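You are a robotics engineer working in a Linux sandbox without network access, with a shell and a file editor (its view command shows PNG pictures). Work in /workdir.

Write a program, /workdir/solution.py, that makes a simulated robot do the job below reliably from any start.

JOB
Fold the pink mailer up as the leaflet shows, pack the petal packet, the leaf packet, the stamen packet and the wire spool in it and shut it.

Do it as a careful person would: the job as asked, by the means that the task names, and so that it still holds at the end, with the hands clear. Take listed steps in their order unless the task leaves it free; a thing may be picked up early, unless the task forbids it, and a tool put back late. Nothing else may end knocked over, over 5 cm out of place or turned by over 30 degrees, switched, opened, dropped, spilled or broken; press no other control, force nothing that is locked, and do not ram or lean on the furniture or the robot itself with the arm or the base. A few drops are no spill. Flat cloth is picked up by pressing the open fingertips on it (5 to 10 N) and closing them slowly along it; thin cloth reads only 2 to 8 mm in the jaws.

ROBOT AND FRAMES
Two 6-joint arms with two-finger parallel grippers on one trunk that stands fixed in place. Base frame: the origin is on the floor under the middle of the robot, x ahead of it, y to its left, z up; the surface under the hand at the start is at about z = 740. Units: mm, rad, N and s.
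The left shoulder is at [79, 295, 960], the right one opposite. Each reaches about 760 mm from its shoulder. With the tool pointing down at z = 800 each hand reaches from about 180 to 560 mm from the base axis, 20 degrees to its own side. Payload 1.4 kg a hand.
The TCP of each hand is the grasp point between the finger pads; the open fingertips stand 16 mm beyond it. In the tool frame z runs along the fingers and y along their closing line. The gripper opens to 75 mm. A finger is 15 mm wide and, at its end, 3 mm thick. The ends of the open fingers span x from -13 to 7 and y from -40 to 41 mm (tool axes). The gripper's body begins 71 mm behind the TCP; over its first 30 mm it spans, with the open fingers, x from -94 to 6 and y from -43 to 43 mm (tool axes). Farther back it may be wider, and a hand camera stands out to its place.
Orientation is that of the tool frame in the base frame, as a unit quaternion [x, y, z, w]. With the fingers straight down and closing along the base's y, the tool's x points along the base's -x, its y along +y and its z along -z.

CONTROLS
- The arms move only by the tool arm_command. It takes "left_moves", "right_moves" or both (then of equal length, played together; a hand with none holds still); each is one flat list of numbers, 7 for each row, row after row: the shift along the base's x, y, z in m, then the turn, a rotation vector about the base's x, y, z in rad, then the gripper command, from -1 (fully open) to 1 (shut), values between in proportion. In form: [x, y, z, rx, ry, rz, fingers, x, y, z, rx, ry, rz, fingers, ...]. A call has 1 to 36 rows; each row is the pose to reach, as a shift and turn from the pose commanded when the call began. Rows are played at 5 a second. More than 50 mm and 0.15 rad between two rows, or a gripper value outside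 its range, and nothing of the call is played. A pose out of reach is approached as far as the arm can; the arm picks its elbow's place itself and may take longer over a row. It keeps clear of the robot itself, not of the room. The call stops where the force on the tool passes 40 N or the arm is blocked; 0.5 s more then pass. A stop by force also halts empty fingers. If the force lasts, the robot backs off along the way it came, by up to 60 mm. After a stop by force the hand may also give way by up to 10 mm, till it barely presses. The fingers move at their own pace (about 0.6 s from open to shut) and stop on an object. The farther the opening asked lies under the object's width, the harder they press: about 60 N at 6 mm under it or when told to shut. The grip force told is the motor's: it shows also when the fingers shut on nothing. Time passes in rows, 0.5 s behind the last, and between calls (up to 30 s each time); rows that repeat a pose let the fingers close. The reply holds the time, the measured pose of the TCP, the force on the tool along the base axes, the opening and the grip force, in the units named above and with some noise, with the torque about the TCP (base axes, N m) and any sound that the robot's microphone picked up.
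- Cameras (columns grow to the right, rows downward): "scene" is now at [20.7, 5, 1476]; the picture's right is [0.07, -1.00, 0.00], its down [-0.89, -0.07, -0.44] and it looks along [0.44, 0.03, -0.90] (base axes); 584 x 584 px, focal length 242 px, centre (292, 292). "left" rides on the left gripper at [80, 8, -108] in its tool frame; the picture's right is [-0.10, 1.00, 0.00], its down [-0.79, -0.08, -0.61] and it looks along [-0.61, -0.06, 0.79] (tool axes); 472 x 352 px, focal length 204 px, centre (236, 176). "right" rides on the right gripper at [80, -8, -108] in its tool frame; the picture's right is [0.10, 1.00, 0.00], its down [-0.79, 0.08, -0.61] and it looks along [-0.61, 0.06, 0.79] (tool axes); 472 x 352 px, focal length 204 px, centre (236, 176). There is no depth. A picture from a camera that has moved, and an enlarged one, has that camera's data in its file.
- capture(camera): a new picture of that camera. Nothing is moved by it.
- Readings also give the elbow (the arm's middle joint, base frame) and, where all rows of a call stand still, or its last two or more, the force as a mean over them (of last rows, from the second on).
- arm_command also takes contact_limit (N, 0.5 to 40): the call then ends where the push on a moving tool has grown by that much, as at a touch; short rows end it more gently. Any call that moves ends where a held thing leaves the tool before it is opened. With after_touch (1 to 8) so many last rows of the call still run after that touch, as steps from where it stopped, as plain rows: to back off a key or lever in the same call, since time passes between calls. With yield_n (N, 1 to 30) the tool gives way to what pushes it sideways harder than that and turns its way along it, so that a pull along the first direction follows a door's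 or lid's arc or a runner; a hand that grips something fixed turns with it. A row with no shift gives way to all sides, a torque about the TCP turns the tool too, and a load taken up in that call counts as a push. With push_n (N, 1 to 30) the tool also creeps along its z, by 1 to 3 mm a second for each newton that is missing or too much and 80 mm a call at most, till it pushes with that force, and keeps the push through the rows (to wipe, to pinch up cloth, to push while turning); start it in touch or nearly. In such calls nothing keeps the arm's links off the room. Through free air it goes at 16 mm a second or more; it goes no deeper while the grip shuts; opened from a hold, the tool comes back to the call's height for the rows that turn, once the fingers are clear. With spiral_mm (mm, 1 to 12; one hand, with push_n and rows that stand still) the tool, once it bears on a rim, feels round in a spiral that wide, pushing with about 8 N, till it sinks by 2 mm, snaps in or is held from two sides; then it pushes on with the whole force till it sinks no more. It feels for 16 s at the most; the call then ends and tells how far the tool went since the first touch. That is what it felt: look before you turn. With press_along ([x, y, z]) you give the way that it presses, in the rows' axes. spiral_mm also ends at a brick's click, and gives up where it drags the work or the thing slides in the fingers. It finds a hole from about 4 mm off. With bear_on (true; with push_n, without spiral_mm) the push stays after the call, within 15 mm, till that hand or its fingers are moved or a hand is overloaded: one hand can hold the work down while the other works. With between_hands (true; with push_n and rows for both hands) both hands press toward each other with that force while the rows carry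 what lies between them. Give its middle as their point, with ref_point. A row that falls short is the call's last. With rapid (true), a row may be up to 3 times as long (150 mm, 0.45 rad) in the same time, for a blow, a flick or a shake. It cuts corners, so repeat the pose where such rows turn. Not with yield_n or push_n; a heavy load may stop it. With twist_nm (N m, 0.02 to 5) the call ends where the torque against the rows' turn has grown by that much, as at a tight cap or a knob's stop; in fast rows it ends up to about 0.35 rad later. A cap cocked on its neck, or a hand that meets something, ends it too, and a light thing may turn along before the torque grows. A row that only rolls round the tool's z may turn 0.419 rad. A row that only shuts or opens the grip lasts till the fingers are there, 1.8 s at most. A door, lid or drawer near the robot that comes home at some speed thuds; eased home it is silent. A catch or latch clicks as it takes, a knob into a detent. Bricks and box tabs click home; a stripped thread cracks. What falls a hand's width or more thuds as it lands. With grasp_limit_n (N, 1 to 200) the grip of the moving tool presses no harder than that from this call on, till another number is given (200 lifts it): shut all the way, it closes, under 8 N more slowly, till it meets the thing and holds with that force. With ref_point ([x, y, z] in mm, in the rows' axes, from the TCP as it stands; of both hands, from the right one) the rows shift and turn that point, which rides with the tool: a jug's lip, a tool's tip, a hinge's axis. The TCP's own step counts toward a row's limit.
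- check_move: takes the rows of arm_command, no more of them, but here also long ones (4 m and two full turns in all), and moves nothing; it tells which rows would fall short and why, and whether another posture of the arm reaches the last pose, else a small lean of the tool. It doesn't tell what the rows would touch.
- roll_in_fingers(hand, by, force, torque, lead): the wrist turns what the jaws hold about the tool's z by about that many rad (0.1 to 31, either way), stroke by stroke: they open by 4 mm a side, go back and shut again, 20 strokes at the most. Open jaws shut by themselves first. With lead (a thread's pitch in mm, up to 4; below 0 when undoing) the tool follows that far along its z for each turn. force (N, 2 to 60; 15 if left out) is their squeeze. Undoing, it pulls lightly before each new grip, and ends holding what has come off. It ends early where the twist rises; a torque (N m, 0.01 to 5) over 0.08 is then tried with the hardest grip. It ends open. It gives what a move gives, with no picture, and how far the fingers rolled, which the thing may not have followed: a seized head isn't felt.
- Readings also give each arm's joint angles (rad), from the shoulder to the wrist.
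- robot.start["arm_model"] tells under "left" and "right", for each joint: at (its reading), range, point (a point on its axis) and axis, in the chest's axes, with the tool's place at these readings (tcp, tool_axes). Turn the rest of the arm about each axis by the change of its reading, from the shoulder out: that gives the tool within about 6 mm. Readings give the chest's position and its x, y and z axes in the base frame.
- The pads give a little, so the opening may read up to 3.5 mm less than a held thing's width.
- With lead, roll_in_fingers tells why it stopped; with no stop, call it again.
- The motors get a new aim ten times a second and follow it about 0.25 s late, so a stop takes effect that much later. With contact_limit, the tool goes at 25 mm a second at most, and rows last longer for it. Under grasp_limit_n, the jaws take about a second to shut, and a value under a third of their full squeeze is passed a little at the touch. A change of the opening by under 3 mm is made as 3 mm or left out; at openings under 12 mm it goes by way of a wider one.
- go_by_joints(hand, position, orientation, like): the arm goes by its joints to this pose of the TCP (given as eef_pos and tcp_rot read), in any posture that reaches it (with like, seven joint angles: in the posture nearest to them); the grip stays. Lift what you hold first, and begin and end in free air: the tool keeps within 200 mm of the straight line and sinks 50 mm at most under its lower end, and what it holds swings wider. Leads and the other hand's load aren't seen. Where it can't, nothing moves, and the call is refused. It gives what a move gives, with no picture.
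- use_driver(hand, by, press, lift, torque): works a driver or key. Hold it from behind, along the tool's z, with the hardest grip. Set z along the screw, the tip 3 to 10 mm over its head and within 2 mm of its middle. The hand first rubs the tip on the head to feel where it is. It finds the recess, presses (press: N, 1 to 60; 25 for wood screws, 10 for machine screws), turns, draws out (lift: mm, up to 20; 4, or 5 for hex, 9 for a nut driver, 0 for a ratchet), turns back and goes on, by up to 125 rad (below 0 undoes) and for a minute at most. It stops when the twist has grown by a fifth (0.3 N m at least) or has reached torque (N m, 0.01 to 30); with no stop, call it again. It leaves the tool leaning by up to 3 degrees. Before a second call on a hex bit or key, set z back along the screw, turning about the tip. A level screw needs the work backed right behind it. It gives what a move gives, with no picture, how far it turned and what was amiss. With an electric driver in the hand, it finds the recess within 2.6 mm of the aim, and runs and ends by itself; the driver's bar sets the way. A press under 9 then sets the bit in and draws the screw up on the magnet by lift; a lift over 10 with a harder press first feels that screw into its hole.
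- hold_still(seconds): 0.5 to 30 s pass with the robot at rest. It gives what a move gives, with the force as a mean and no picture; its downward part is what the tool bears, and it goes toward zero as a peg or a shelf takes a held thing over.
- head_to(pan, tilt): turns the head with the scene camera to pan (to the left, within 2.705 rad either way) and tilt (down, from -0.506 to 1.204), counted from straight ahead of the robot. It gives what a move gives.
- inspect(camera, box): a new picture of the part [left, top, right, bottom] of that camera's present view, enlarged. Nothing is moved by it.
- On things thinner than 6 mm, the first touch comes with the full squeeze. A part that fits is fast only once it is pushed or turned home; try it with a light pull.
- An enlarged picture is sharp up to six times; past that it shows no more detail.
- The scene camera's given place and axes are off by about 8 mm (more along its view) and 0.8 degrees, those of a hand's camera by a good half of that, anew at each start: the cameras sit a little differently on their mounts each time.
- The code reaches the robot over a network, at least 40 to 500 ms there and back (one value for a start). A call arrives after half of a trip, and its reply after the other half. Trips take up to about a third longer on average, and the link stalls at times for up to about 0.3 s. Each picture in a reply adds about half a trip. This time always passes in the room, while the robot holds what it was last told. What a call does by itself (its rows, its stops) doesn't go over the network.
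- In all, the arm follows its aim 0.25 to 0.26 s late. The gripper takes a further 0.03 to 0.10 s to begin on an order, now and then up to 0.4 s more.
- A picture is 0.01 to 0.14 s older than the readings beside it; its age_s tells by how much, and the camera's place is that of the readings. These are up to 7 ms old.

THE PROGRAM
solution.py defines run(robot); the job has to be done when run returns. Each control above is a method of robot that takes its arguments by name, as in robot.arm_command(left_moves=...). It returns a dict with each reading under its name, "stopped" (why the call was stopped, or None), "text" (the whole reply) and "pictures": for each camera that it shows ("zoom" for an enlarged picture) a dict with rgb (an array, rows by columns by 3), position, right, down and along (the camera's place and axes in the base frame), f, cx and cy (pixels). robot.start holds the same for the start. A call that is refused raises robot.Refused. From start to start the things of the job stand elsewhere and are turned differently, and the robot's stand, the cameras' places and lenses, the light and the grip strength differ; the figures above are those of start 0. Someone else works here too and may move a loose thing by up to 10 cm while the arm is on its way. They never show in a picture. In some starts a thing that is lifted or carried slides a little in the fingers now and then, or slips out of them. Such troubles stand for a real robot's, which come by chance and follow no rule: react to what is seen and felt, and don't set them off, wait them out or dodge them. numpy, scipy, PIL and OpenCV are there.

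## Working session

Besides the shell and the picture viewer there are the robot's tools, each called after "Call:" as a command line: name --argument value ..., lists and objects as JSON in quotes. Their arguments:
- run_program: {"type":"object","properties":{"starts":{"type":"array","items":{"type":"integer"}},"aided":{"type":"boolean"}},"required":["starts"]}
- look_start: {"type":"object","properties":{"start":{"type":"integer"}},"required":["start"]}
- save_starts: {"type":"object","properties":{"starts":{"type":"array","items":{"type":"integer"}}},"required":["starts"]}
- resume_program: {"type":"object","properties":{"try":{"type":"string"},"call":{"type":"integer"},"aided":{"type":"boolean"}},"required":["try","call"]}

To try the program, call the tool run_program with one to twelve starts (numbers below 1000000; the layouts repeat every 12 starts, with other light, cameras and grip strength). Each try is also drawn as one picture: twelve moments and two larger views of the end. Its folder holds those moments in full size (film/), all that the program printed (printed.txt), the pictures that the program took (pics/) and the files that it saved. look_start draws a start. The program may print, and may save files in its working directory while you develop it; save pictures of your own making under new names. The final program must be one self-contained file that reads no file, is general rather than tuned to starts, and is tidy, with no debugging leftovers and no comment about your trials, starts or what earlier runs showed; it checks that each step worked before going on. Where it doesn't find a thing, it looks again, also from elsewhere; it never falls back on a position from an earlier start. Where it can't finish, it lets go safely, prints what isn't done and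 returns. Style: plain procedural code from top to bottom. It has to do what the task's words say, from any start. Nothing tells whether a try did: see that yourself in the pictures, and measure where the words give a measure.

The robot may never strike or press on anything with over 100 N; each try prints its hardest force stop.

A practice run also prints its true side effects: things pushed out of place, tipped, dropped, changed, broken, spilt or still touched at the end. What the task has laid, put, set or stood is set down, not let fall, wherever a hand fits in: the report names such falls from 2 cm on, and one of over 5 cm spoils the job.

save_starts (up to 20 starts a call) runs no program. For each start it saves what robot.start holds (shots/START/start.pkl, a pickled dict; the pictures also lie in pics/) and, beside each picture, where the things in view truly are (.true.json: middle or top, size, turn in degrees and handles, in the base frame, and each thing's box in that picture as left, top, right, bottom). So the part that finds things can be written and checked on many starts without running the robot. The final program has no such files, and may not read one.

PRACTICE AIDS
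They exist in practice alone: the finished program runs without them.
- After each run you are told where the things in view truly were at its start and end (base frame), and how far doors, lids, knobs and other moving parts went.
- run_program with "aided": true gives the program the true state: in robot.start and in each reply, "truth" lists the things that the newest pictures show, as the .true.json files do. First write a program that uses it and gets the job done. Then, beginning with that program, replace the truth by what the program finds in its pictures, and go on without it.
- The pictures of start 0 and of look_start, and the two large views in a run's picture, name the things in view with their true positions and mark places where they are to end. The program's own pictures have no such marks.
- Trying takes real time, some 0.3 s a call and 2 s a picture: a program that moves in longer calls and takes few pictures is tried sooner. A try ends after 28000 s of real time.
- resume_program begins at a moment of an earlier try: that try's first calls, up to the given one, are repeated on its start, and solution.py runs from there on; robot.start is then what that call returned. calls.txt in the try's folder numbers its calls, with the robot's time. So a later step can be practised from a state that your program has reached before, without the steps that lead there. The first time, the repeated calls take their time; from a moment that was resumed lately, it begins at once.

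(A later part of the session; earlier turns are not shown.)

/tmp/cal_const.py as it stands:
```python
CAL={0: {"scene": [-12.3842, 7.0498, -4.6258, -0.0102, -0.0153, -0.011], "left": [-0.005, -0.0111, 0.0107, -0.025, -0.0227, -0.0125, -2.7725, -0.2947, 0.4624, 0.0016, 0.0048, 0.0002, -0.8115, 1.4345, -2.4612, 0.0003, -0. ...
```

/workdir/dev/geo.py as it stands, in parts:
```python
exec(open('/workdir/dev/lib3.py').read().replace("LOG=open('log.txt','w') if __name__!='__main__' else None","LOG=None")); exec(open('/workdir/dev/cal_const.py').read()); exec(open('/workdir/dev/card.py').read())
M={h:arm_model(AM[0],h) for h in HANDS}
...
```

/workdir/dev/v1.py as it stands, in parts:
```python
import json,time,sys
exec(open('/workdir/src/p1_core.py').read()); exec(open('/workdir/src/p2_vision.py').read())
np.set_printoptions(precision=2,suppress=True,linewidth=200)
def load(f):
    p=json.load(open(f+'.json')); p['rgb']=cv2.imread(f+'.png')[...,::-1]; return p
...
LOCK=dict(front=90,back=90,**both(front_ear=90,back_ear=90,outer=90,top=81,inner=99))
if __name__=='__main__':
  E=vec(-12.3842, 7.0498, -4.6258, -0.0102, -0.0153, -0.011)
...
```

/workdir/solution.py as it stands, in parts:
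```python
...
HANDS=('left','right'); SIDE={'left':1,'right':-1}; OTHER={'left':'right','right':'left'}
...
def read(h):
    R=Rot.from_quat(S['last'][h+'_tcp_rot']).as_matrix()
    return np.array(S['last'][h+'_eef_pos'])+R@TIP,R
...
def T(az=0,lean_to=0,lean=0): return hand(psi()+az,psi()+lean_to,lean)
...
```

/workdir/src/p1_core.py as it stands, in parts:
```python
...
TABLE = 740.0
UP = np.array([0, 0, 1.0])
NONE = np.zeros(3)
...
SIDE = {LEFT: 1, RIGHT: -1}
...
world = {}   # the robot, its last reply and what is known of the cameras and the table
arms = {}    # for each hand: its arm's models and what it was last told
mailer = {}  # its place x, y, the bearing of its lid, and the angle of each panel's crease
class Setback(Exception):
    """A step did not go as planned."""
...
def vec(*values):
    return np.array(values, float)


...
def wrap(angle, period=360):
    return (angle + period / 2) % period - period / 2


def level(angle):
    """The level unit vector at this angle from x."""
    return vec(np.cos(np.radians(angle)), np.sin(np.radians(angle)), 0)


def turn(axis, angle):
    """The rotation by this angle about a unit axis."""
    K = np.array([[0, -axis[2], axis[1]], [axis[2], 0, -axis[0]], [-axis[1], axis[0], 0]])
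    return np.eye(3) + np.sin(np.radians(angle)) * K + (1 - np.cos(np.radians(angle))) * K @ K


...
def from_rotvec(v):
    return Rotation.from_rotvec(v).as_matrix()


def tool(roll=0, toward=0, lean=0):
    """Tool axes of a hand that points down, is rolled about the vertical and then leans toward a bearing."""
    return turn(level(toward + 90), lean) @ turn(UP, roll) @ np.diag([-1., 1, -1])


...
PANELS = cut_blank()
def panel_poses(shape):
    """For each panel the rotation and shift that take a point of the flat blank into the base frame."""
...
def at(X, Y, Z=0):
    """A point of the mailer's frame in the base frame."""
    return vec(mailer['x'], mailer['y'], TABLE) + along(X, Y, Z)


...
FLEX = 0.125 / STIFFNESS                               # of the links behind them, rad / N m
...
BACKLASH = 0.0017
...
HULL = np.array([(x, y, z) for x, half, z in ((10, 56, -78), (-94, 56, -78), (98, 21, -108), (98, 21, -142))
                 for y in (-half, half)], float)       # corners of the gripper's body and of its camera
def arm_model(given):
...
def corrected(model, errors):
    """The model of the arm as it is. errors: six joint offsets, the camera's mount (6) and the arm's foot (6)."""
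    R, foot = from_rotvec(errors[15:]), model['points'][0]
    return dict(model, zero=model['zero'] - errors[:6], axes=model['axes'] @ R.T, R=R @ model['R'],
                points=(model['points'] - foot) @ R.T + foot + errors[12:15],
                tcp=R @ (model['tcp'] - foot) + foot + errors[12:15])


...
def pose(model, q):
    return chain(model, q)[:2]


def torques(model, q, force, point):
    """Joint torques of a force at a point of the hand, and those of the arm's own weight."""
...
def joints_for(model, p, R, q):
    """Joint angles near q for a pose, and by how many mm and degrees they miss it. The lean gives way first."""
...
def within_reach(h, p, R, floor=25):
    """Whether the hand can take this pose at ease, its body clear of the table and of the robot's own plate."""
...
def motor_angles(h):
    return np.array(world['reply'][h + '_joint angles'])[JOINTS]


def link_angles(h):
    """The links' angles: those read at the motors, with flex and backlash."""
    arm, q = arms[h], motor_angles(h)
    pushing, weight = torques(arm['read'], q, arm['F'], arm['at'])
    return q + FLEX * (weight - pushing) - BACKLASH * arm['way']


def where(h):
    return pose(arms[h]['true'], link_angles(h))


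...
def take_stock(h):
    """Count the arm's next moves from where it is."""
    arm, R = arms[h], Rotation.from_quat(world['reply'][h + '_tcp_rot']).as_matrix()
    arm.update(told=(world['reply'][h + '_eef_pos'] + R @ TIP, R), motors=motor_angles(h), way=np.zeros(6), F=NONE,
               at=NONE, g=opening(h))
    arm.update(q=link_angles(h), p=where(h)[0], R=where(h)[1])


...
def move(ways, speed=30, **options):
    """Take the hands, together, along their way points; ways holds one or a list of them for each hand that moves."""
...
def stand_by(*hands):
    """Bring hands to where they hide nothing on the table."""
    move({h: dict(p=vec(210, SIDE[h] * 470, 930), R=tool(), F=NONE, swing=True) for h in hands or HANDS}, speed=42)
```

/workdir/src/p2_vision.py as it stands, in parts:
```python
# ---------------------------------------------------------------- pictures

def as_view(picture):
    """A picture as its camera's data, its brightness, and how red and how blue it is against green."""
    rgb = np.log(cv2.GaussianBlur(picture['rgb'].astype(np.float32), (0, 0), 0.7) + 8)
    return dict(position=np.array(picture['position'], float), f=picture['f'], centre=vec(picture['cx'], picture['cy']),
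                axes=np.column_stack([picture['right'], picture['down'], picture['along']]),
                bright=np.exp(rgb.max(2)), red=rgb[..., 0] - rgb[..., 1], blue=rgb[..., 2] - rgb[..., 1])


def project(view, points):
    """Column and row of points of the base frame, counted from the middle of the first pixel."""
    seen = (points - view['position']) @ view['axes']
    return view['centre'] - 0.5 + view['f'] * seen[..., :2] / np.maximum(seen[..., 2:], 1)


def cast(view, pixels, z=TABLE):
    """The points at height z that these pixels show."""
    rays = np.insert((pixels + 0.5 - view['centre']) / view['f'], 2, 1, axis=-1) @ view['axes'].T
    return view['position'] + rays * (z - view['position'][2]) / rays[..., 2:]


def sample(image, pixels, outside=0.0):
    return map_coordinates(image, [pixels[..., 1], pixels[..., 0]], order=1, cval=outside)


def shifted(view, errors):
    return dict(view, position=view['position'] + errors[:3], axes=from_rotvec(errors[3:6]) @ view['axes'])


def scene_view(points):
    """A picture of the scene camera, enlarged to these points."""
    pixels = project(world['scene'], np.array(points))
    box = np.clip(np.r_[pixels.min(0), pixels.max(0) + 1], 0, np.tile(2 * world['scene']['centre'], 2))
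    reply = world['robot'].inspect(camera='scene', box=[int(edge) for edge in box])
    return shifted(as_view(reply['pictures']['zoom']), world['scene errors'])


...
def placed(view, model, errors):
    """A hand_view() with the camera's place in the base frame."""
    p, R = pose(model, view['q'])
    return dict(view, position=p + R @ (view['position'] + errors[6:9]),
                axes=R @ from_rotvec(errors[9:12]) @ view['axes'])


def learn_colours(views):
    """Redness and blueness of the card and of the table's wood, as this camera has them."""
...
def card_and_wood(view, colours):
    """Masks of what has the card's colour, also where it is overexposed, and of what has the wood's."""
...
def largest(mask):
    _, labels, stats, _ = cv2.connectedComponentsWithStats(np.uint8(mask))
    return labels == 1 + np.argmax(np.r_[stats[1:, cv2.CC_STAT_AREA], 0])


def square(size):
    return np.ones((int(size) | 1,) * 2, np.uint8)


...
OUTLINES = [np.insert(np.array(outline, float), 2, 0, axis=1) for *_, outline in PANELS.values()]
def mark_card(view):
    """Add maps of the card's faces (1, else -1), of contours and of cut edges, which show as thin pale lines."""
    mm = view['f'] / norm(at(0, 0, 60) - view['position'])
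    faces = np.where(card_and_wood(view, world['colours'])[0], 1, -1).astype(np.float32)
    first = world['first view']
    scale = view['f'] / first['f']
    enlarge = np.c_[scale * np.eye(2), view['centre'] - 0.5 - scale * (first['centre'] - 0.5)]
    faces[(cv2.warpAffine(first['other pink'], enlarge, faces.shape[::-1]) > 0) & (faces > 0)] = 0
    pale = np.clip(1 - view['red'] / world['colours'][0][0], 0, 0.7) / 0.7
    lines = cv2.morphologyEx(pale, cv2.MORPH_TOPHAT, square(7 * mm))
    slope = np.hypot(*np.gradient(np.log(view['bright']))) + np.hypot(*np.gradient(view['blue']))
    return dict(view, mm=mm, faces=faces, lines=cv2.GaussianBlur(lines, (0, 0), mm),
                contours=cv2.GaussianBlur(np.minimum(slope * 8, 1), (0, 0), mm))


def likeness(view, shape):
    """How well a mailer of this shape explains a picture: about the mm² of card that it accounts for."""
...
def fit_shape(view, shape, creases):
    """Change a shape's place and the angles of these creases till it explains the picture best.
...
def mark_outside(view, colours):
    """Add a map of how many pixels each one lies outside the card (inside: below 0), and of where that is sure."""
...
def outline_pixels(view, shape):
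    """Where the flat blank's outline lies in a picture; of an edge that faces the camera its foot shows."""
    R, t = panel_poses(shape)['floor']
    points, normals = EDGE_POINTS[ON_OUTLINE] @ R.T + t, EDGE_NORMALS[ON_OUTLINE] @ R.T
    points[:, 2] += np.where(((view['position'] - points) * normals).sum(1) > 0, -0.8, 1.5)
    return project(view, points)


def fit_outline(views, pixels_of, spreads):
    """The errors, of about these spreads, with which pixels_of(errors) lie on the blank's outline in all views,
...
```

View /workdir/v.png

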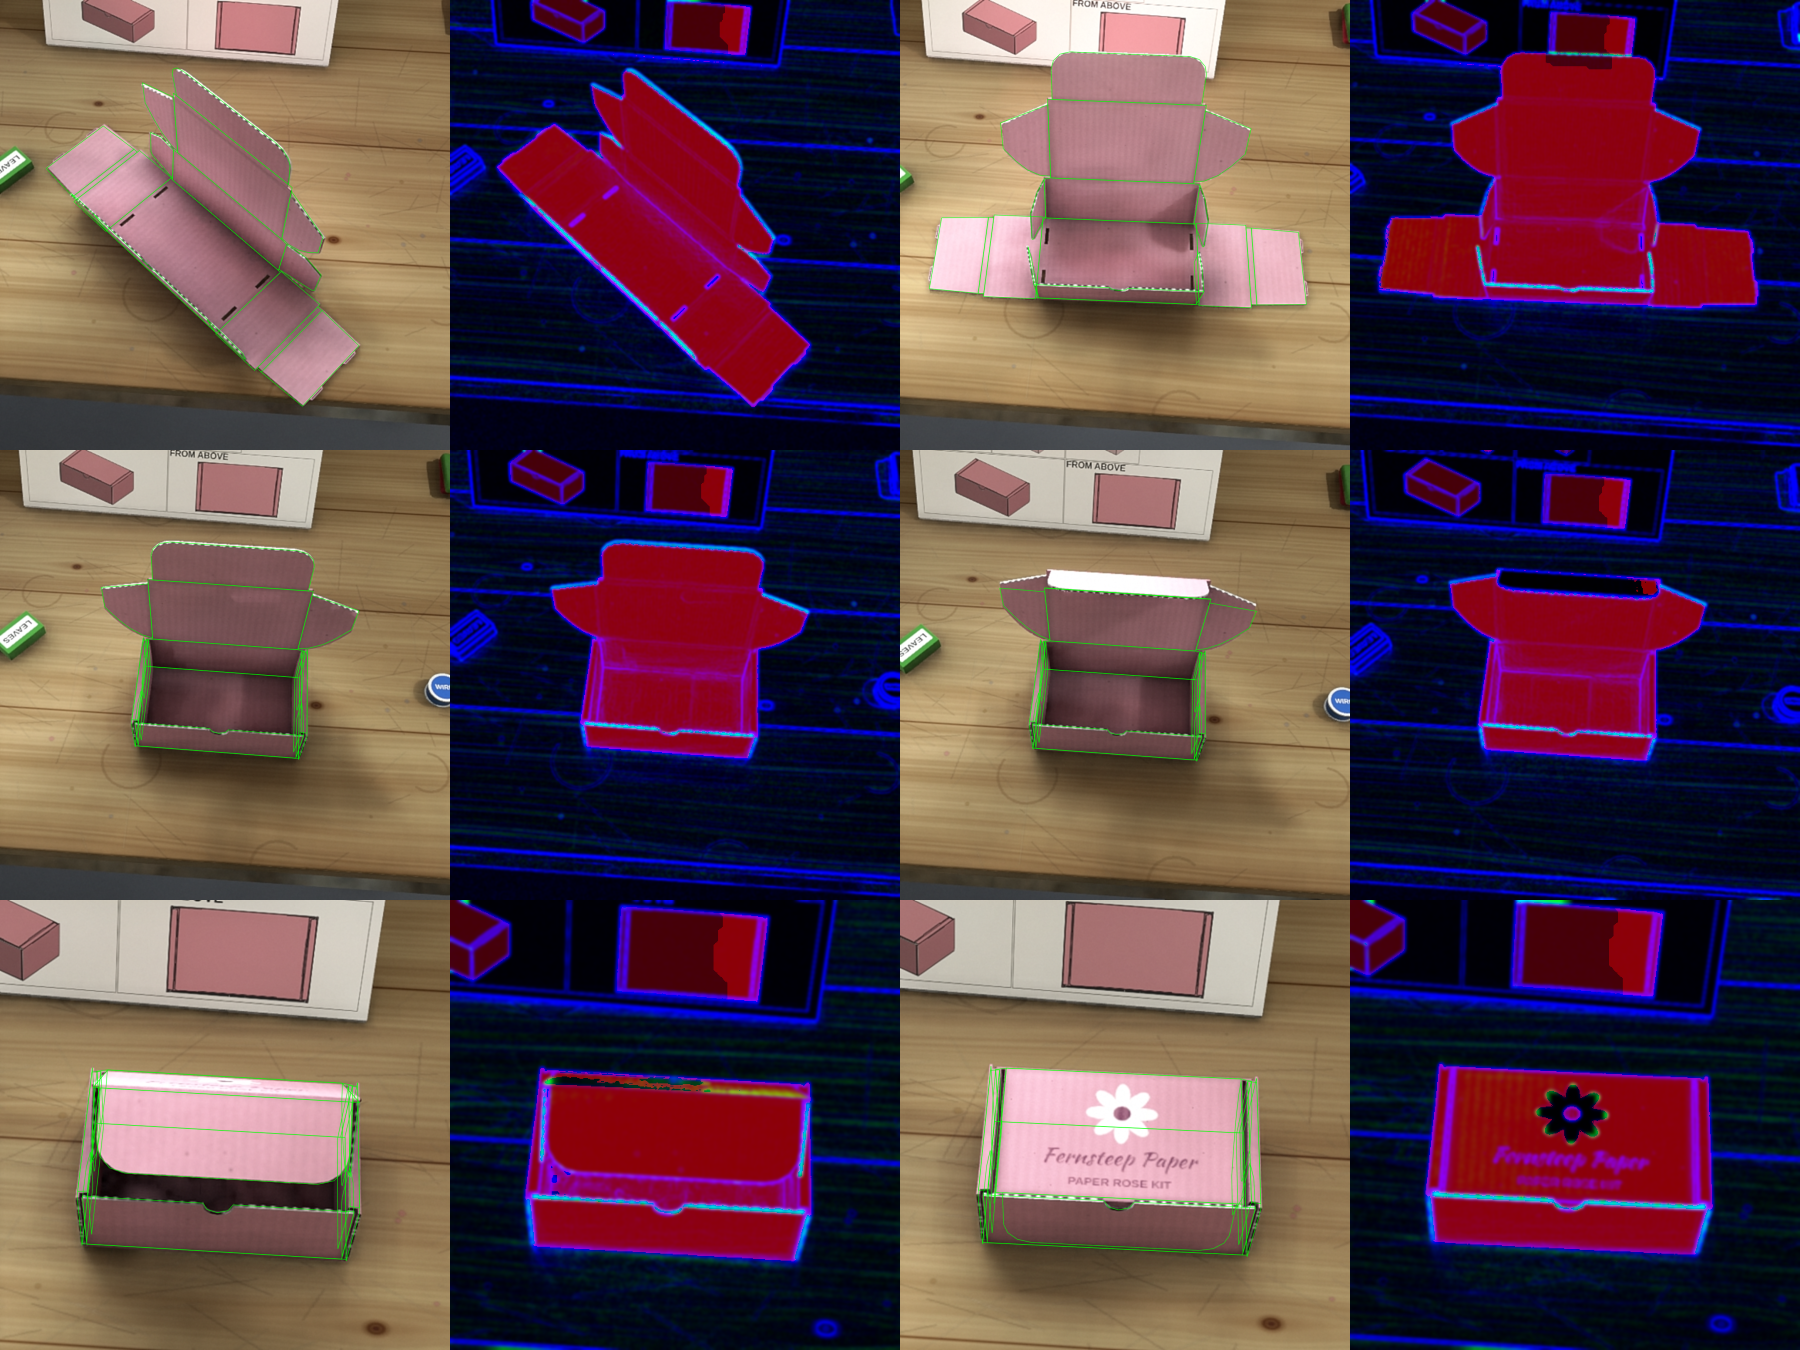

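```bash
cd /workdir/src; python3 - <<'E'
s=open('p2_vision.py').read()
a=s.index("    faces = np.where(card_and_wood"); b=s.index("    pale = np.clip(1 - view['red']")
s=s[:a]+'''    first = world['first view']
    scale = view['f'] / first['f']
    enlarge = np.c_[scale * np.eye(2), view['centre'] - 0.5 - scale * (first['centre'] - 0.5)]
    was_pink, was_pale = (cv2.warpAffine(first[key], enlarge, view['red'].shape[::-1]) for key in ('pink', 'pale'))
    pink, wood = card_and_wood(view, world['colours'])
    faces = np.select([pink, ~wood & (view['bright'] > 245)], [1 - was_pink, 1 - was_pale], -1).astype(np.float32)
'''+s[b:]
s=s.replace('''    """Add maps of the card's faces (1, else -1), of contours and of cut edges, which show as thin pale lines."""''','''    """Add maps of the card's faces (1, else -1, and 0 where the background looks the same), of contours, and of
    cut edges, which show as thin pale lines."""''')
s+='''# ---------------------------------------------------------------- the things to pack in a picture

SIZES = {'petal packet': (64, 46, 18), 'leaf packet': (60, 36, 17), 'stamen packet': (50, 30, 17),
         'wire spool': (40, 40, 17)}


def coloured(view, name):
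    red, blue = view['red'], view['blue']
    return {'petal packet': (red > 0.8) & (blue > -0.25),
            'leaf packet': (red < -0.15) & (blue < -0.25),
            'stamen packet': (red > -0.08) & (blue + 1.5 * red < -0.45),
            'wire spool': (red < -0.1) & (blue > 0.15)}[name] & (view['bright'] > 30)


def coloured_corners(name, place, floor):
    """Corners of a thing's coloured part: the whole of a packet, the round label of the spool."""
    length, width, height = SIZES[name]
    if length == width:
        corners = [16.5 * level(angle) + height * UP for angle in range(0, 360, 30)]
    else:
        corners = [(X * length / 2, Y * width / 2, Z * height) for X in (-1, 1) for Y in (-1, 1) for Z in (0, 1)]
    return np.array(corners) @ turn(UP, place[2]).T + (*place[:2], floor)


def find_thing(view, name, floor=TABLE):
    """A thing's x, y and the bearing of its long side, or None if the picture does not show it whole."""
    mask = cv2.morphologyEx(np.uint8(coloured(view, name)), cv2.MORPH_CLOSE, square(5))
    best, found = 0.62, None
    for blob in sorted(cv2.findContours(mask, cv2.RETR_EXTERNAL, cv2.CHAIN_APPROX_NONE)[0], key=len)[-6:]:
        hull = np.float32(cv2.convexHull(blob))
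        x, y, _ = cast(view, hull[:, 0], floor + 10).mean(0)
        if len(hull) < 5 or not (world['edge'] - 20 < x < 780 and abs(y) < 660):
            continue

        def overlap(place):
            outline = cv2.convexHull(np.float32(project(view, coloured_corners(name, place, floor))))
            common = cv2.intersectConvexConvex(hull, outline)[0]
            return common / (cv2.contourArea(hull) + cv2.contourArea(outline) - common)

        place = max((vec(x, y, bearing) for bearing in range(0, 180, 15)), key=overlap)
        for step in (6, 6, 3, 3, 1.5, 1.5, 0.7, 0.4):
            for way in np.diag([1, 1, 2]):
                place = max((place + way * step * k for k in (0, -1, 1)), key=overlap)
        if overlap(place) > best:
            best, found = overlap(place), place
    return found


# ---------------------------------------------------------------- looking round

def table_view():
    return scene_view([(x, y, TABLE) for x in (140, 900) for y in (-640, 640)])


def mailer_view():
    """A picture of the mailer as it is expected to be, with a margin."""
    corners = np.vstack([outline @ R.T + t for outline, (R, t) in zip(OUTLINES, panel_poses(mailer).values())])
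    return scene_view(np.vstack([corners + 50 * level(bearing) for bearing in (0, 90, 180, 270)]))


def survey():
    """Learn the colours, the table's extent and the background, and find the flat blank."""
    view = world['first view'] = table_view()
    world['colours'] = learn_colours([view])
    pink, wood = card_and_wood(view, world['colours'])
    blank = largest(cv2.morphologyEx(np.uint8(pink), cv2.MORPH_OPEN, square(5)))
    apart = cv2.dilate(np.uint8(blank), square(7)) == 0
    view['pink'], view['pale'] = (cv2.dilate(np.float32(mask & apart), square(3))
                                  for mask in (pink, ~wood & (view['bright'] > 150)))
    view['table'] = np.float32(blank | wood & (view['bright'] > 0.6 * np.median(view['bright'][wood])))
    rows = [x for x in range(150, 400, 5) if np.mean(on_table([(x, y) for y in range(-300, 301, 10)])) < 0.7]
    world['edge'] = max(rows, default=150)
    middle = cast(view, np.argwhere(blank)[:, ::-1]).mean(0)
    mailer.update({name: 0 for name in PANELS if name != 'floor'}, x=middle[0], y=middle[1], bearing=0)
    view = mark_card(view)
    guesses = [dict(mailer, **dict(zip('xy', middle - 62 * level(bearing))), bearing=bearing)
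               for bearing in range(-180, 180, 5)]
    mailer.update(fit_shape(view, max(guesses, key=lambda guess: likeness(view, guess)), []))


def on_table(places):
    view = world['first view']
    return sample(view['table'], project(view, np.insert(np.array(places, float), 2, TABLE, axis=1))) > 0.5


def calibrate_scene_camera():
    """Fit the scene camera's mount, and the flat blank's place, to the blank's outline."""
    view = mark_outside(mailer_view(), world['colours'])

    def blank(errors):
        return {**mailer, **{key: mailer[key] + error for key, error in zip(('x', 'y', 'bearing'), errors[6:])}}

    errors, share = fit_outline([view], lambda errors: [outline_pixels(shifted(view, errors), blank(errors))],
                                vec(8, 8, 12, 0.014, 0.014, 0.014, 40, 40, 5))
    if share < 0.6:
        raise Setback('the flat mailer was not found')
    world['scene errors'] = errors[:6]
    world['first view'] = shifted(world['first view'], errors)
    mailer.update(blank(errors))


def calibrate_arm(h):
    """Look at the flat blank from many poses, and fit the arm's errors to its outline in those pictures."""
    chance, poses = np.random.default_rng(len(h)), []
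    while len(poses) < 12:
        roll = -30 * SIDE[h] + chance.uniform(-100, 100)
        p = vec(390, (at(0, 40)[1] + 80 * SIDE[h]) / 2, TABLE) + chance.uniform((-70, -100, 50), (90, 100, 100))
        R = from_rotvec(chance.uniform(-0.65, 0.65, 3) * (1, 1, 0)) @ tool(roll)
        if within_reach(h, p, R, floor=70) and (p + HULL @ R.T)[:, 0].max() < 580:
            poses.append((roll, p, R))
    views = []
    for _, p, R in sorted(poses, key=lambda entry: entry[0]):
        move({h: [dict(p=p + 15 * UP, R=R, g=0, swing=True), dict(p=p, n=2), dict(n=1)]}, speed=42)
        views.append(hand_view(h))
    stand_by(h)
    colours = learn_colours(views)
    views = [mark_outside(view, colours) for view in views]

    def pixels_of(errors):
        model = corrected(arms[h]['read'], errors)
        return [outline_pixels(placed(view, model, errors), mailer) for view in views]

    errors, share = fit_outline(views, pixels_of, np.repeat([0.03, 0.07, 4, 0.008, 20, 0.03], 3))
    arms[h].update(true=corrected(arms[h]['read'], errors), errors=errors)
    arms[h]['p'], arms[h]['R'] = pose(arms[h]['true'], arms[h]['q'])
    return share


'''
open('p2_vision.py','w').write(s)
E
cat > t_open.py <<'E'
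def begin(robot):
    world.update(robot=robot, reply=robot.start, scene=as_view(robot.start['pictures']['scene']))
    world['scene errors'] = np.zeros(6)
    for h in HANDS:
        model = arm_model(robot.start['arm_model'][h])
        arms[h] = dict(read=model, true=model, errors=np.zeros(18), F=NONE, at=NONE, way=np.zeros(6))
        take_stock(h)

def run(robot):
    begin(robot)
    stand_by(); survey(); log('edge',world['edge'],world['colours'],short(mailer))
    calibrate_scene_camera(); log(world['scene errors']*[1,1,1,57,57,57],short(mailer))
    v=table_view()
    for n in SIZES: log(n,find_thing(v,n),truth(n))
    log(truth('pink mailer'))
    for h in HANDS: log(h,calibrate_arm(h),arms[h]['errors']*np.repeat([57,57,1,57,1,57],3))
    v=table_view()
    for n in SIZES: log(n,find_thing(v,n),truth(n))
    log(truth('pink mailer'),world['reply']['time_s'])
    dump()
E
cat > harness.py <<'E'
# ======== dev harness
import pickle,sys,time
np.set_printoptions(precision=1,suppress=True,linewidth=220)
LOG=open('log.txt','w'); DEV=dict(truth={},shown={},rec=[],calls=0)
def log(*a): print(*a,file=LOG,flush=True)
SHORT={'front wall':'front','back wall':'back','lid':'lid','tuck flap':'tuck'}
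for _s in HANDS: SHORT.update({_s+' outer wall':_s+' outer',_s+' wall top':_s+' top',_s+' inner wall':_s+' inner',_s+' front ear':_s+' front ear',_s+' back ear':_s+' back ear',_s+' lid wing':_s+' wing'})
def ab(k): return k.replace('left ','L').replace('right ','R').replace('front ear','fe').replace('back ear','be').replace('outer','O').replace('inner','I').replace('top','S').replace('wing','W').replace('front','F').replace('back','K').replace('bearing','b')
def short(s): return ' '.join('%s=%.0f'%(ab(k),v) for k,v in s.items() if abs(v)>.6)
def truth(n):
    t=DEV['truth'].get(n); return t and (t['centre'],t['yaw'],t['tilt'])
def true_shape():
    d={SHORT[n[12:]]:t['now'] for n,t in DEV['truth'].items() if 'now' in t}; t=DEV['truth'].get('pink mailer')
    if t: d.update(x=t['centre'][0],y=t['centre'][1],bearing=wrap(t['yaw']+90),tilt=t['tilt'])
    return d
class Spy:
    def __init__(s,r): s.r=r; s.start=r.start; s.Refused=r.Refused; s.note(r.start); DEV['start']={k:v for k,v in r.start.items() if k!='pictures'}
    def note(s,r):
        for t in r.get('truth',[]): DEV['truth'][t['name']]=t
    def __getattr__(s,n):
        def f(**k):
            r=getattr(s.r,n)(**k); s.note(r); DEV['calls']+=1
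            if n in('inspect','capture'):
                p=list(r['pictures'].values())[0]; DEV['rec'].append(dict(call=DEV['calls'],kind=k['camera'],pic=dict(p,rgb=cv2.imencode('.png',p['rgb'])[1]),truth=dict(DEV['truth']),mailer=dict(mailer),q={h:link_angles(h) for h in HANDS},motors={h:motor_angles(h) for h in HANDS}))
            extra=[l for l in r['text'].splitlines() if l.startswith(('heard','stopped')) or 'reach' in l or 'leant' in l or 'short' in l] if n not in('inspect','capture') else []
            if extra: log('NOTE',DEV['calls'],extra)
            return r
        return f
def dump(): pickle.dump(dict(rec=DEV['rec'],start=DEV['start'],errors={h:arms[h]['errors'] for h in HANDS},scene=world['scene errors']),open('rec.pkl','wb'))
_run=run
def run(robot): _run(Spy(robot))
E
cat > mk.sh <<'E'
#!/bin/bash
cd /workdir/src; cat "$@" > ../solution.py
E
chmod +x mk.sh; ./mk.sh p1_core.py p2_vision.py t_open.py harness.py
cat > /workdir/dev/v2.py <<'E'
exec(open('/workdir/dev/v1.py').read().split("if __name__")[0])
import pickle
exec(open('/workdir/src/t_open.py').read().split('def run')[0])
class R: pass
rb=R(); rb.start=pickle.load(open('/workdir/shots/5/start.pkl','rb')); begin(rb)
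am,L=pickle.load(open('/workdir/runs/005_start5/log.pkl','rb'))
rb.inspect=lambda **k:{'pictures':{'zoom':L[0]['pic']}}
t=time.time(); survey(); print(time.time()-t,world['edge'],mailer['x'],mailer['y'],mailer['bearing'],L[0]['truth'])
calibrate_scene_camera(); print(time.time()-t,world['scene errors'],mailer['x'],mailer['y'],mailer['bearing'])
v=as_view(rb.start['pictures']['left']); print([find_thing(v,n) for n in SIZES])
def play(steps,o):
    for h,row in steps[-1].items(): arms[h].update(row)
    N[0]+=len(steps)
N=[0]
it=iter(L[1:])
def hand_view(h):
    l=next(it); p=l['pic']; v=as_view(p)
    for k in range(1):
        # tool pose from the camera pose
        s=as_view(rb.start['pictures'][h]); p0,R0=pose(arms[h]['read'],arms[h]['read']['zero']); tc,Rc=(s['position']-p0)@R0,R0.T@s['axes']
        Rt=Rotation.from_matrix(v['axes']@Rc.T).as_matrix(); q=joints_for(arms[h]['read'],v['position']-Rt@tc,Rt,arms[h]['read']['zero'])[0]
    return dict(v,position=tc,axes=Rc,q=q-FLEX*-torques(arms[h]['read'],q,NONE,NONE)[1]-BACKLASH*l['s'])
stand_by()
for h in HANDS: print(calibrate_arm(h),arms[h]['errors']*np.repeat([57,57,1,57,1,57],3),time.time()-t,N)
exec(open('/workdir/dev/cal_const.py').read())
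for h in HANDS: print(CAL[5][h]*np.repeat([57,57,1,57,1,57],3))
E
cd /workdir; python3 dev/v2.py
```

```text
0.28856492042541504 220 387.51769504442086 24.03530186642277 27.5 {'name': 'pink mailer', 'centre': [375.0, 28.0, 741.0], 'size': [196.0, 113.0, 3.0], 'yaw': -63.0, 'tilt': 0, 'foot_top_z': [740.0, 743.0]}
0.412280797958374 [ -3.93  -0.49 -19.93   0.02   0.     0.  ] 373.4685285417324 37.90937419205906 27.247062025948395
[array([399.25, 388.66, 159.  ]), array([ 694.1 , -310.07,   88.4 ]), None, array([536.64, -80.92,  44.4 ])]
0.9346049046321526 [ -0.23   0.23  -0.43  -5.96  -0.76   0.57  -0.36  -0.01  -2.22  -0.05   0.07   0.03 -28.74   5.35  -4.94  -0.16  -1.76   0.71] 3.004528522491455 [159]
0.925131525698098 [ -0.23  -0.28  -0.21   4.12  -1.57   1.82  -0.47   0.59   5.82   0.15  -0.24   0.04  16.04   8.3  -10.94   0.17  -1.65  -0.21] 5.861892223358154 [300]
[ -0.58  -0.36  -0.22  -6.08  -0.67   0.68   1.45   0.25  -2.19   0.05  -0.14  -0.01 -25.09  -2.74  -2.17   0.14  -1.11   0.05]
[ -0.85   0.54  -0.52   3.81  -1.48   1.25  -0.01  -1.06   5.17  -0.12  -0.13   0.05  13.04  -0.3  -10.03   0.65  -1.87  -0.08]
```

Call:
run_program --starts '[0,1,2,3,4,5,6,7,8,9,10,11]' --aided true

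```text
start 0: the program ran to its end; ended at 105 s after 55 calls; force stops 0; side effects: none; picture: runs/041_start0/film.png
truly, at the start (base frame, mm): pink mailer middle [365.0, 81.0, 741.0], turned -89.0 degrees; petal packet middle [385.0, 404.0, 749.0], turned -99.0 degrees; pink mailer inside top [369.0, 81.0, 743.0], turned -89.0 degrees; leaf packet middle [489.0, 312.0, 748.0], turned 140.0 degrees; stamen packet middle [276.0, -341.0, 748.0], turned 123.0 degrees; wire spool middle [445.0, -329.0, 748.0], turned -89.0 degrees; pink mailer left outer wall middle [362.0, 211.0, 741.0], turned to -0.0 degrees (shut 90.0, open 0.0); pink mailer left wall top middle [361.0, 246.0, 741.0], turned to 0.0 degrees (shut 90.0, open 0.0); pink mailer left front ear middle [276.0, 199.0, 741.0], turned to -0.0 degrees (shut 90.0, open 0.0); pink mailer left inner wall middle [361.0, 280.0, 741.0], turned to 0.0 degrees (shut 90.0, open 0.0); pink mailer left back ear middle [449.0, 203.0, 741.0], turned to 0.0 degrees (shut 90.0, open 0.0); pink mailer right front ear middle [282.0, -41.0, 741.0], turned to -0.0 degrees (shut 90.0, open 0.0); pink mailer front wall middle [278.0, 79.0, 741.0], turned to 0.0 degrees (shut 90.0, open 0.0); pink mailer right wall top middle [369.0, -84.0, 741.0], turned to 0.0 degrees (shut 90.0, open 0.0); pink mailer right outer wall middle [368.0, -49.0, 741.0], turned to -0.0 degrees (shut 90.0, open 0.0); pink mailer right inner wall middle [370.0, -118.0, 741.0], turned to 0.0 degrees (shut 90.0, open 0.0)
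truly, at the end (base frame, mm): pink mailer middle [365.0, 81.0, 741.0], turned -89.0 degrees; petal packet middle [385.0, 404.0, 749.0], turned -99.0 degrees; pink mailer inside top [369.0, 81.0, 743.0], turned -89.0 degrees; leaf packet middle [489.0, 312.0, 748.0], turned 140.0 degrees; stamen packet middle [276.0, -341.0, 748.0], turned 123.0 degrees; wire spool middle [445.0, -329.0, 748.0], turned -89.0 degrees; pink mailer left inner wall middle [361.0, 280.0, 741.0], turned to 0.0 degrees (shut 90.0, open 0.0); pink mailer left wall top middle [361.0, 246.0, 741.0], turned to 0.0 degrees (shut 90.0, open 0.0); pink mailer left front ear middle [276.0, 199.0, 741.0], turned to -0.0 degrees (shut 90.0, open 0.0); pink mailer left outer wall middle [362.0, 211.0, 741.0], turned to -0.0 degrees (shut 90.0, open 0.0); pink mailer left back ear middle [449.0, 203.0, 741.0], turned to 0.0 degrees (shut 90.0, open 0.0); pink mailer right inner wall middle [370.0, -118.0, 741.0], turned to 0.0 degrees (shut 90.0, open 0.0)
truly, parts that move: pink mailer left outer wall turns from 90 (shut) to 0 (open) degrees: -0 at the start, -0 to -0 on the way, -0 at the end; pink mailer left wall top turns from 90 (shut) to 0 (open) degrees: 0 at the start, 0 to 0 on the way, 0 at the end; pink mailer left front ear turns from 90 (shut) to 0 (open) degrees: -0 at the start, -0 to -0 on the way, -0 at the end; pink mailer left inner wall turns from 90 (shut) to 0 (open) degrees: 0 at the start, 0 to 0 on the way, 0 at the end; pink mailer left back ear turns from 90 (shut) to 0 (open) degrees: 0 at the start, 0 to 0 on the way, 0 at the end; pink mailer right front ear turns from 90 (shut) to 0 (open) degrees: -0 at the start, -0 to -0 on the way, -0 at the end; pink mailer front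 wall turns from 90 (shut) to 0 (open) degrees: 0 at the start, 0 to 0 on the way, 0 at the end; pink mailer right wall top turns from 90 (shut) to 0 (open) degrees: 0 at the start, 0 to 0 on the way, 0 at the end

start 1: the program crashed; ended at 4 s after 3 calls; force stops 0; side effects: none; picture: runs/041_start1/film.png
truly, at the start (base frame, mm): pink mailer middle [392.0, 17.0, 741.0], turned -173.0 degrees; petal packet middle [461.0, 209.0, 749.0], turned -44.0 degrees; pink mailer inside top [392.0, 13.0, 743.0], turned -173.0 degrees; leaf packet middle [343.0, 247.0, 748.0], turned 144.0 degrees; stamen packet middle [327.0, -395.0, 748.0], turned -92.0 degrees; wire spool middle [249.0, -177.0, 748.0], turned -5.0 degrees; pink mailer lid middle [412.0, -157.0, 741.0], turned to -0.0 degrees (shut 90.0, open 0.0); pink mailer tuck flap middle [422.0, -239.0, 741.0], turned to -0.0 degrees (shut 90.0, open 0.0); pink mailer right lid wing middle [303.0, -170.0, 741.0], turned to 0.0 degrees (shut 90.0, open 0.0); pink mailer back wall middle [402.0, -71.0, 741.0], turned to -0.0 degrees (shut 90.0, open 0.0); pink mailer right back ear middle [283.0, -83.0, 741.0], turned to 0.0 degrees (shut 90.0, open 0.0); pink mailer left lid wing middle [522.0, -144.0, 741.0], turned to 0.0 degrees (shut 90.0, open 0.0); pink mailer right front ear middle [263.0, 89.0, 741.0], turned to -0.0 degrees (shut 90.0, open 0.0); pink mailer front wall middle [382.0, 104.0, 741.0], turned to 0.0 degrees (shut 90.0, open 0.0); pink mailer left back ear middle [521.0, -55.0, 741.0], turned to 0.0 degrees (shut 90.0, open 0.0); pink mailer right outer wall middle [263.0, 2.0, 741.0], turned to -0.0 degrees (shut 90.0, open 0.0)
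truly, at the end (base frame, mm): pink mailer middle [392.0, 17.0, 741.0], turned -173.0 degrees; petal packet middle [461.0, 209.0, 749.0], turned -44.0 degrees; pink mailer inside top [392.0, 13.0, 743.0], turned -173.0 degrees; leaf packet middle [343.0, 247.0, 748.0], turned 144.0 degrees; stamen packet middle [327.0, -395.0, 748.0], turned -92.0 degrees; wire spool middle [249.0, -177.0, 748.0], turned -5.0 degrees; pink mailer tuck flap middle [422.0, -239.0, 741.0], turned to -0.0 degrees (shut 90.0, open 0.0); pink mailer right lid wing middle [303.0, -170.0, 741.0], turned to 0.0 degrees (shut 90.0, open 0.0); pink mailer right front ear middle [263.0, 89.0, 741.0], turned to -0.0 degrees (shut 90.0, open 0.0); pink mailer lid middle [412.0, -157.0, 741.0], turned to -0.0 degrees (shut 90.0, open 0.0); pink mailer front wall middle [382.0, 104.0, 741.0], turned to 0.0 degrees (shut 90.0, open 0.0)
truly, parts that move: pink mailer lid turns from 90 (shut) to 0 (open) degrees: -0 at the start, -0 to -0 on the way, -0 at the end; pink mailer tuck flap turns from 90 (shut) to 0 (open) degrees: -0 at the start, -0 to -0 on the way, -0 at the end; pink mailer right lid wing turns from 90 (shut) to 0 (open) degrees: 0 at the start, 0 to 0 on the way, 0 at the end; pink mailer back wall turns from 90 (shut) to 0 (open) degrees: -0 at the start, -0 to -0 on the way, -0 at the end; pink mailer right back ear turns from 90 (shut) to 0 (open) degrees: 0 at the start, 0 to 0 on the way, 0 at the end; pink mailer left lid wing turns from 90 (shut) to 0 (open) degrees: 0 at the start, 0 to 0 on the way, 0 at the end; pink mailer right front ear turns from 90 (shut) to 0 (open) degrees: -0 at the start, -0 to -0 on the way, -0 at the end; pink mailer front wall turns from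 90 (shut) to 0 (open) degrees: 0 at the start, 0 to 0 on the way, 0 at the end
Traceback (most recent call last):
  File "solution.py", line 750, in run
    def run(robot): _run(Spy(robot))
                    ~~~~^^^^^^^^^^^^
  File "solution.py", line 711, in run
    calibrate_scene_camera(); log(world['scene errors']*[1,1,1,57,57,57],short(mailer))
    ~~~~~~~~~~~~~~~~~~~~~~^^
  File "solution.py", line 667, in calibrate_scene_camera
    raise Setback('the flat mailer was not found')
<run_path>.Setback: the flat mailer was not found

start 2: the program ran to its end; ended at 91 s after 55 calls; force stops 0; side effects: none; picture: runs/041_start2/film.png
truly, at the start (base frame, mm): pink mailer middle [496.0, -92.0, 741.0], turned 96.0 degrees; petal packet middle [310.0, 100.0, 749.0], turned -113.0 degrees; pink mailer inside top [492.0, -92.0, 743.0], turned 96.0 degrees; leaf packet middle [493.0, 305.0, 748.0], turned -118.0 degrees; stamen packet middle [354.0, -412.0, 748.0], turned 56.0 degrees; wire spool middle [276.0, -437.0, 748.0], turned -152.0 degrees; pink mailer right lid wing middle [310.0, -1.0, 741.0], turned to 0.0 degrees (shut 90.0, open 0.0); pink mailer left lid wing middle [334.0, -220.0, 741.0], turned to 0.0 degrees (shut 90.0, open 0.0); pink mailer right back ear middle [397.0, 18.0, 741.0], turned to 0.0 degrees (shut 90.0, open 0.0); pink mailer left back ear middle [422.0, -221.0, 741.0], turned to 0.0 degrees (shut 90.0, open 0.0); pink mailer lid middle [322.0, -111.0, 741.0], turned to -0.0 degrees (shut 90.0, open 0.0); pink mailer tuck flap middle [240.0, -120.0, 741.0], turned to -0.0 degrees (shut 90.0, open 0.0); pink mailer right inner wall middle [474.0, 106.0, 741.0], turned to 0.0 degrees (shut 90.0,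 open 0.0); pink mailer right wall top middle [478.0, 72.0, 741.0], turned to 0.0 degrees (shut 90.0, open 0.0); pink mailer right outer wall middle [482.0, 37.0, 741.0], turned to -0.0 degrees (shut 90.0, open 0.0); pink mailer back wall middle [408.0, -101.0, 741.0], turned to -0.0 degrees (shut 90.0, open 0.0)
truly, at the end (base frame, mm): pink mailer middle [496.0, -92.0, 741.0], turned 96.0 degrees; petal packet middle [310.0, 100.0, 749.0], turned -113.0 degrees; pink mailer inside top [492.0, -92.0, 743.0], turned 96.0 degrees; leaf packet middle [493.0, 305.0, 748.0], turned -118.0 degrees; stamen packet middle [354.0, -412.0, 748.0], turned 56.0 degrees; wire spool middle [276.0, -437.0, 748.0], turned -152.0 degrees; pink mailer left lid wing middle [334.0, -220.0, 741.0], turned to 0.0 degrees (shut 90.0, open 0.0); pink mailer left back ear middle [422.0, -221.0, 741.0], turned to 0.0 degrees (shut 90.0, open 0.0); pink mailer tuck flap middle [240.0, -120.0, 741.0], turned to -0.0 degrees (shut 90.0, open 0.0); pink mailer left inner wall middle [517.0, -290.0, 741.0], turned to 0.0 degrees (shut 90.0, open 0.0); pink mailer left wall top middle [513.0, -256.0, 741.0], turned to 0.0 degrees (shut 90.0, open 0.0); pink mailer lid middle [322.0, -111.0, 741.0], turned to -0.0 degrees (shut 90.0, open 0.0); pink mailer left outer wall middle [510.0, -221.0, 741.0], turned to -0.0 degrees (shut 90.0, open 0.0)
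truly, parts that move: pink mailer right lid wing turns from 90 (shut) to 0 (open) degrees: 0 at the start, 0 to 0 on the way, 0 at the end; pink mailer left lid wing turns from 90 (shut) to 0 (open) degrees: 0 at the start, 0 to 0 on the way, 0 at the end; pink mailer right back ear turns from 90 (shut) to 0 (open) degrees: 0 at the start, 0 to 0 on the way, 0 at the end; pink mailer left back ear turns from 90 (shut) to 0 (open) degrees: 0 at the start, 0 to 0 on the way, 0 at the end; pink mailer lid turns from 90 (shut) to 0 (open) degrees: -0 at the start, -0 to -0 on the way, -0 at the end; pink mailer tuck flap turns from 90 (shut) to 0 (open) degrees: -0 at the start, -0 to -0 on the way, -0 at the end; pink mailer right inner wall turns from 90 (shut) to 0 (open) degrees: 0 at the start, 0 to 0 on the way, 0 at the end; pink mailer right wall top turns from 90 (shut) to 0 (open) degrees: 0 at the start, 0 to 0 on the way, 0 at the end

start 3: the program ran to its end; ended at 107 s after 55 calls; force stops 0; side effects: none; picture: runs/041_start3/film.png
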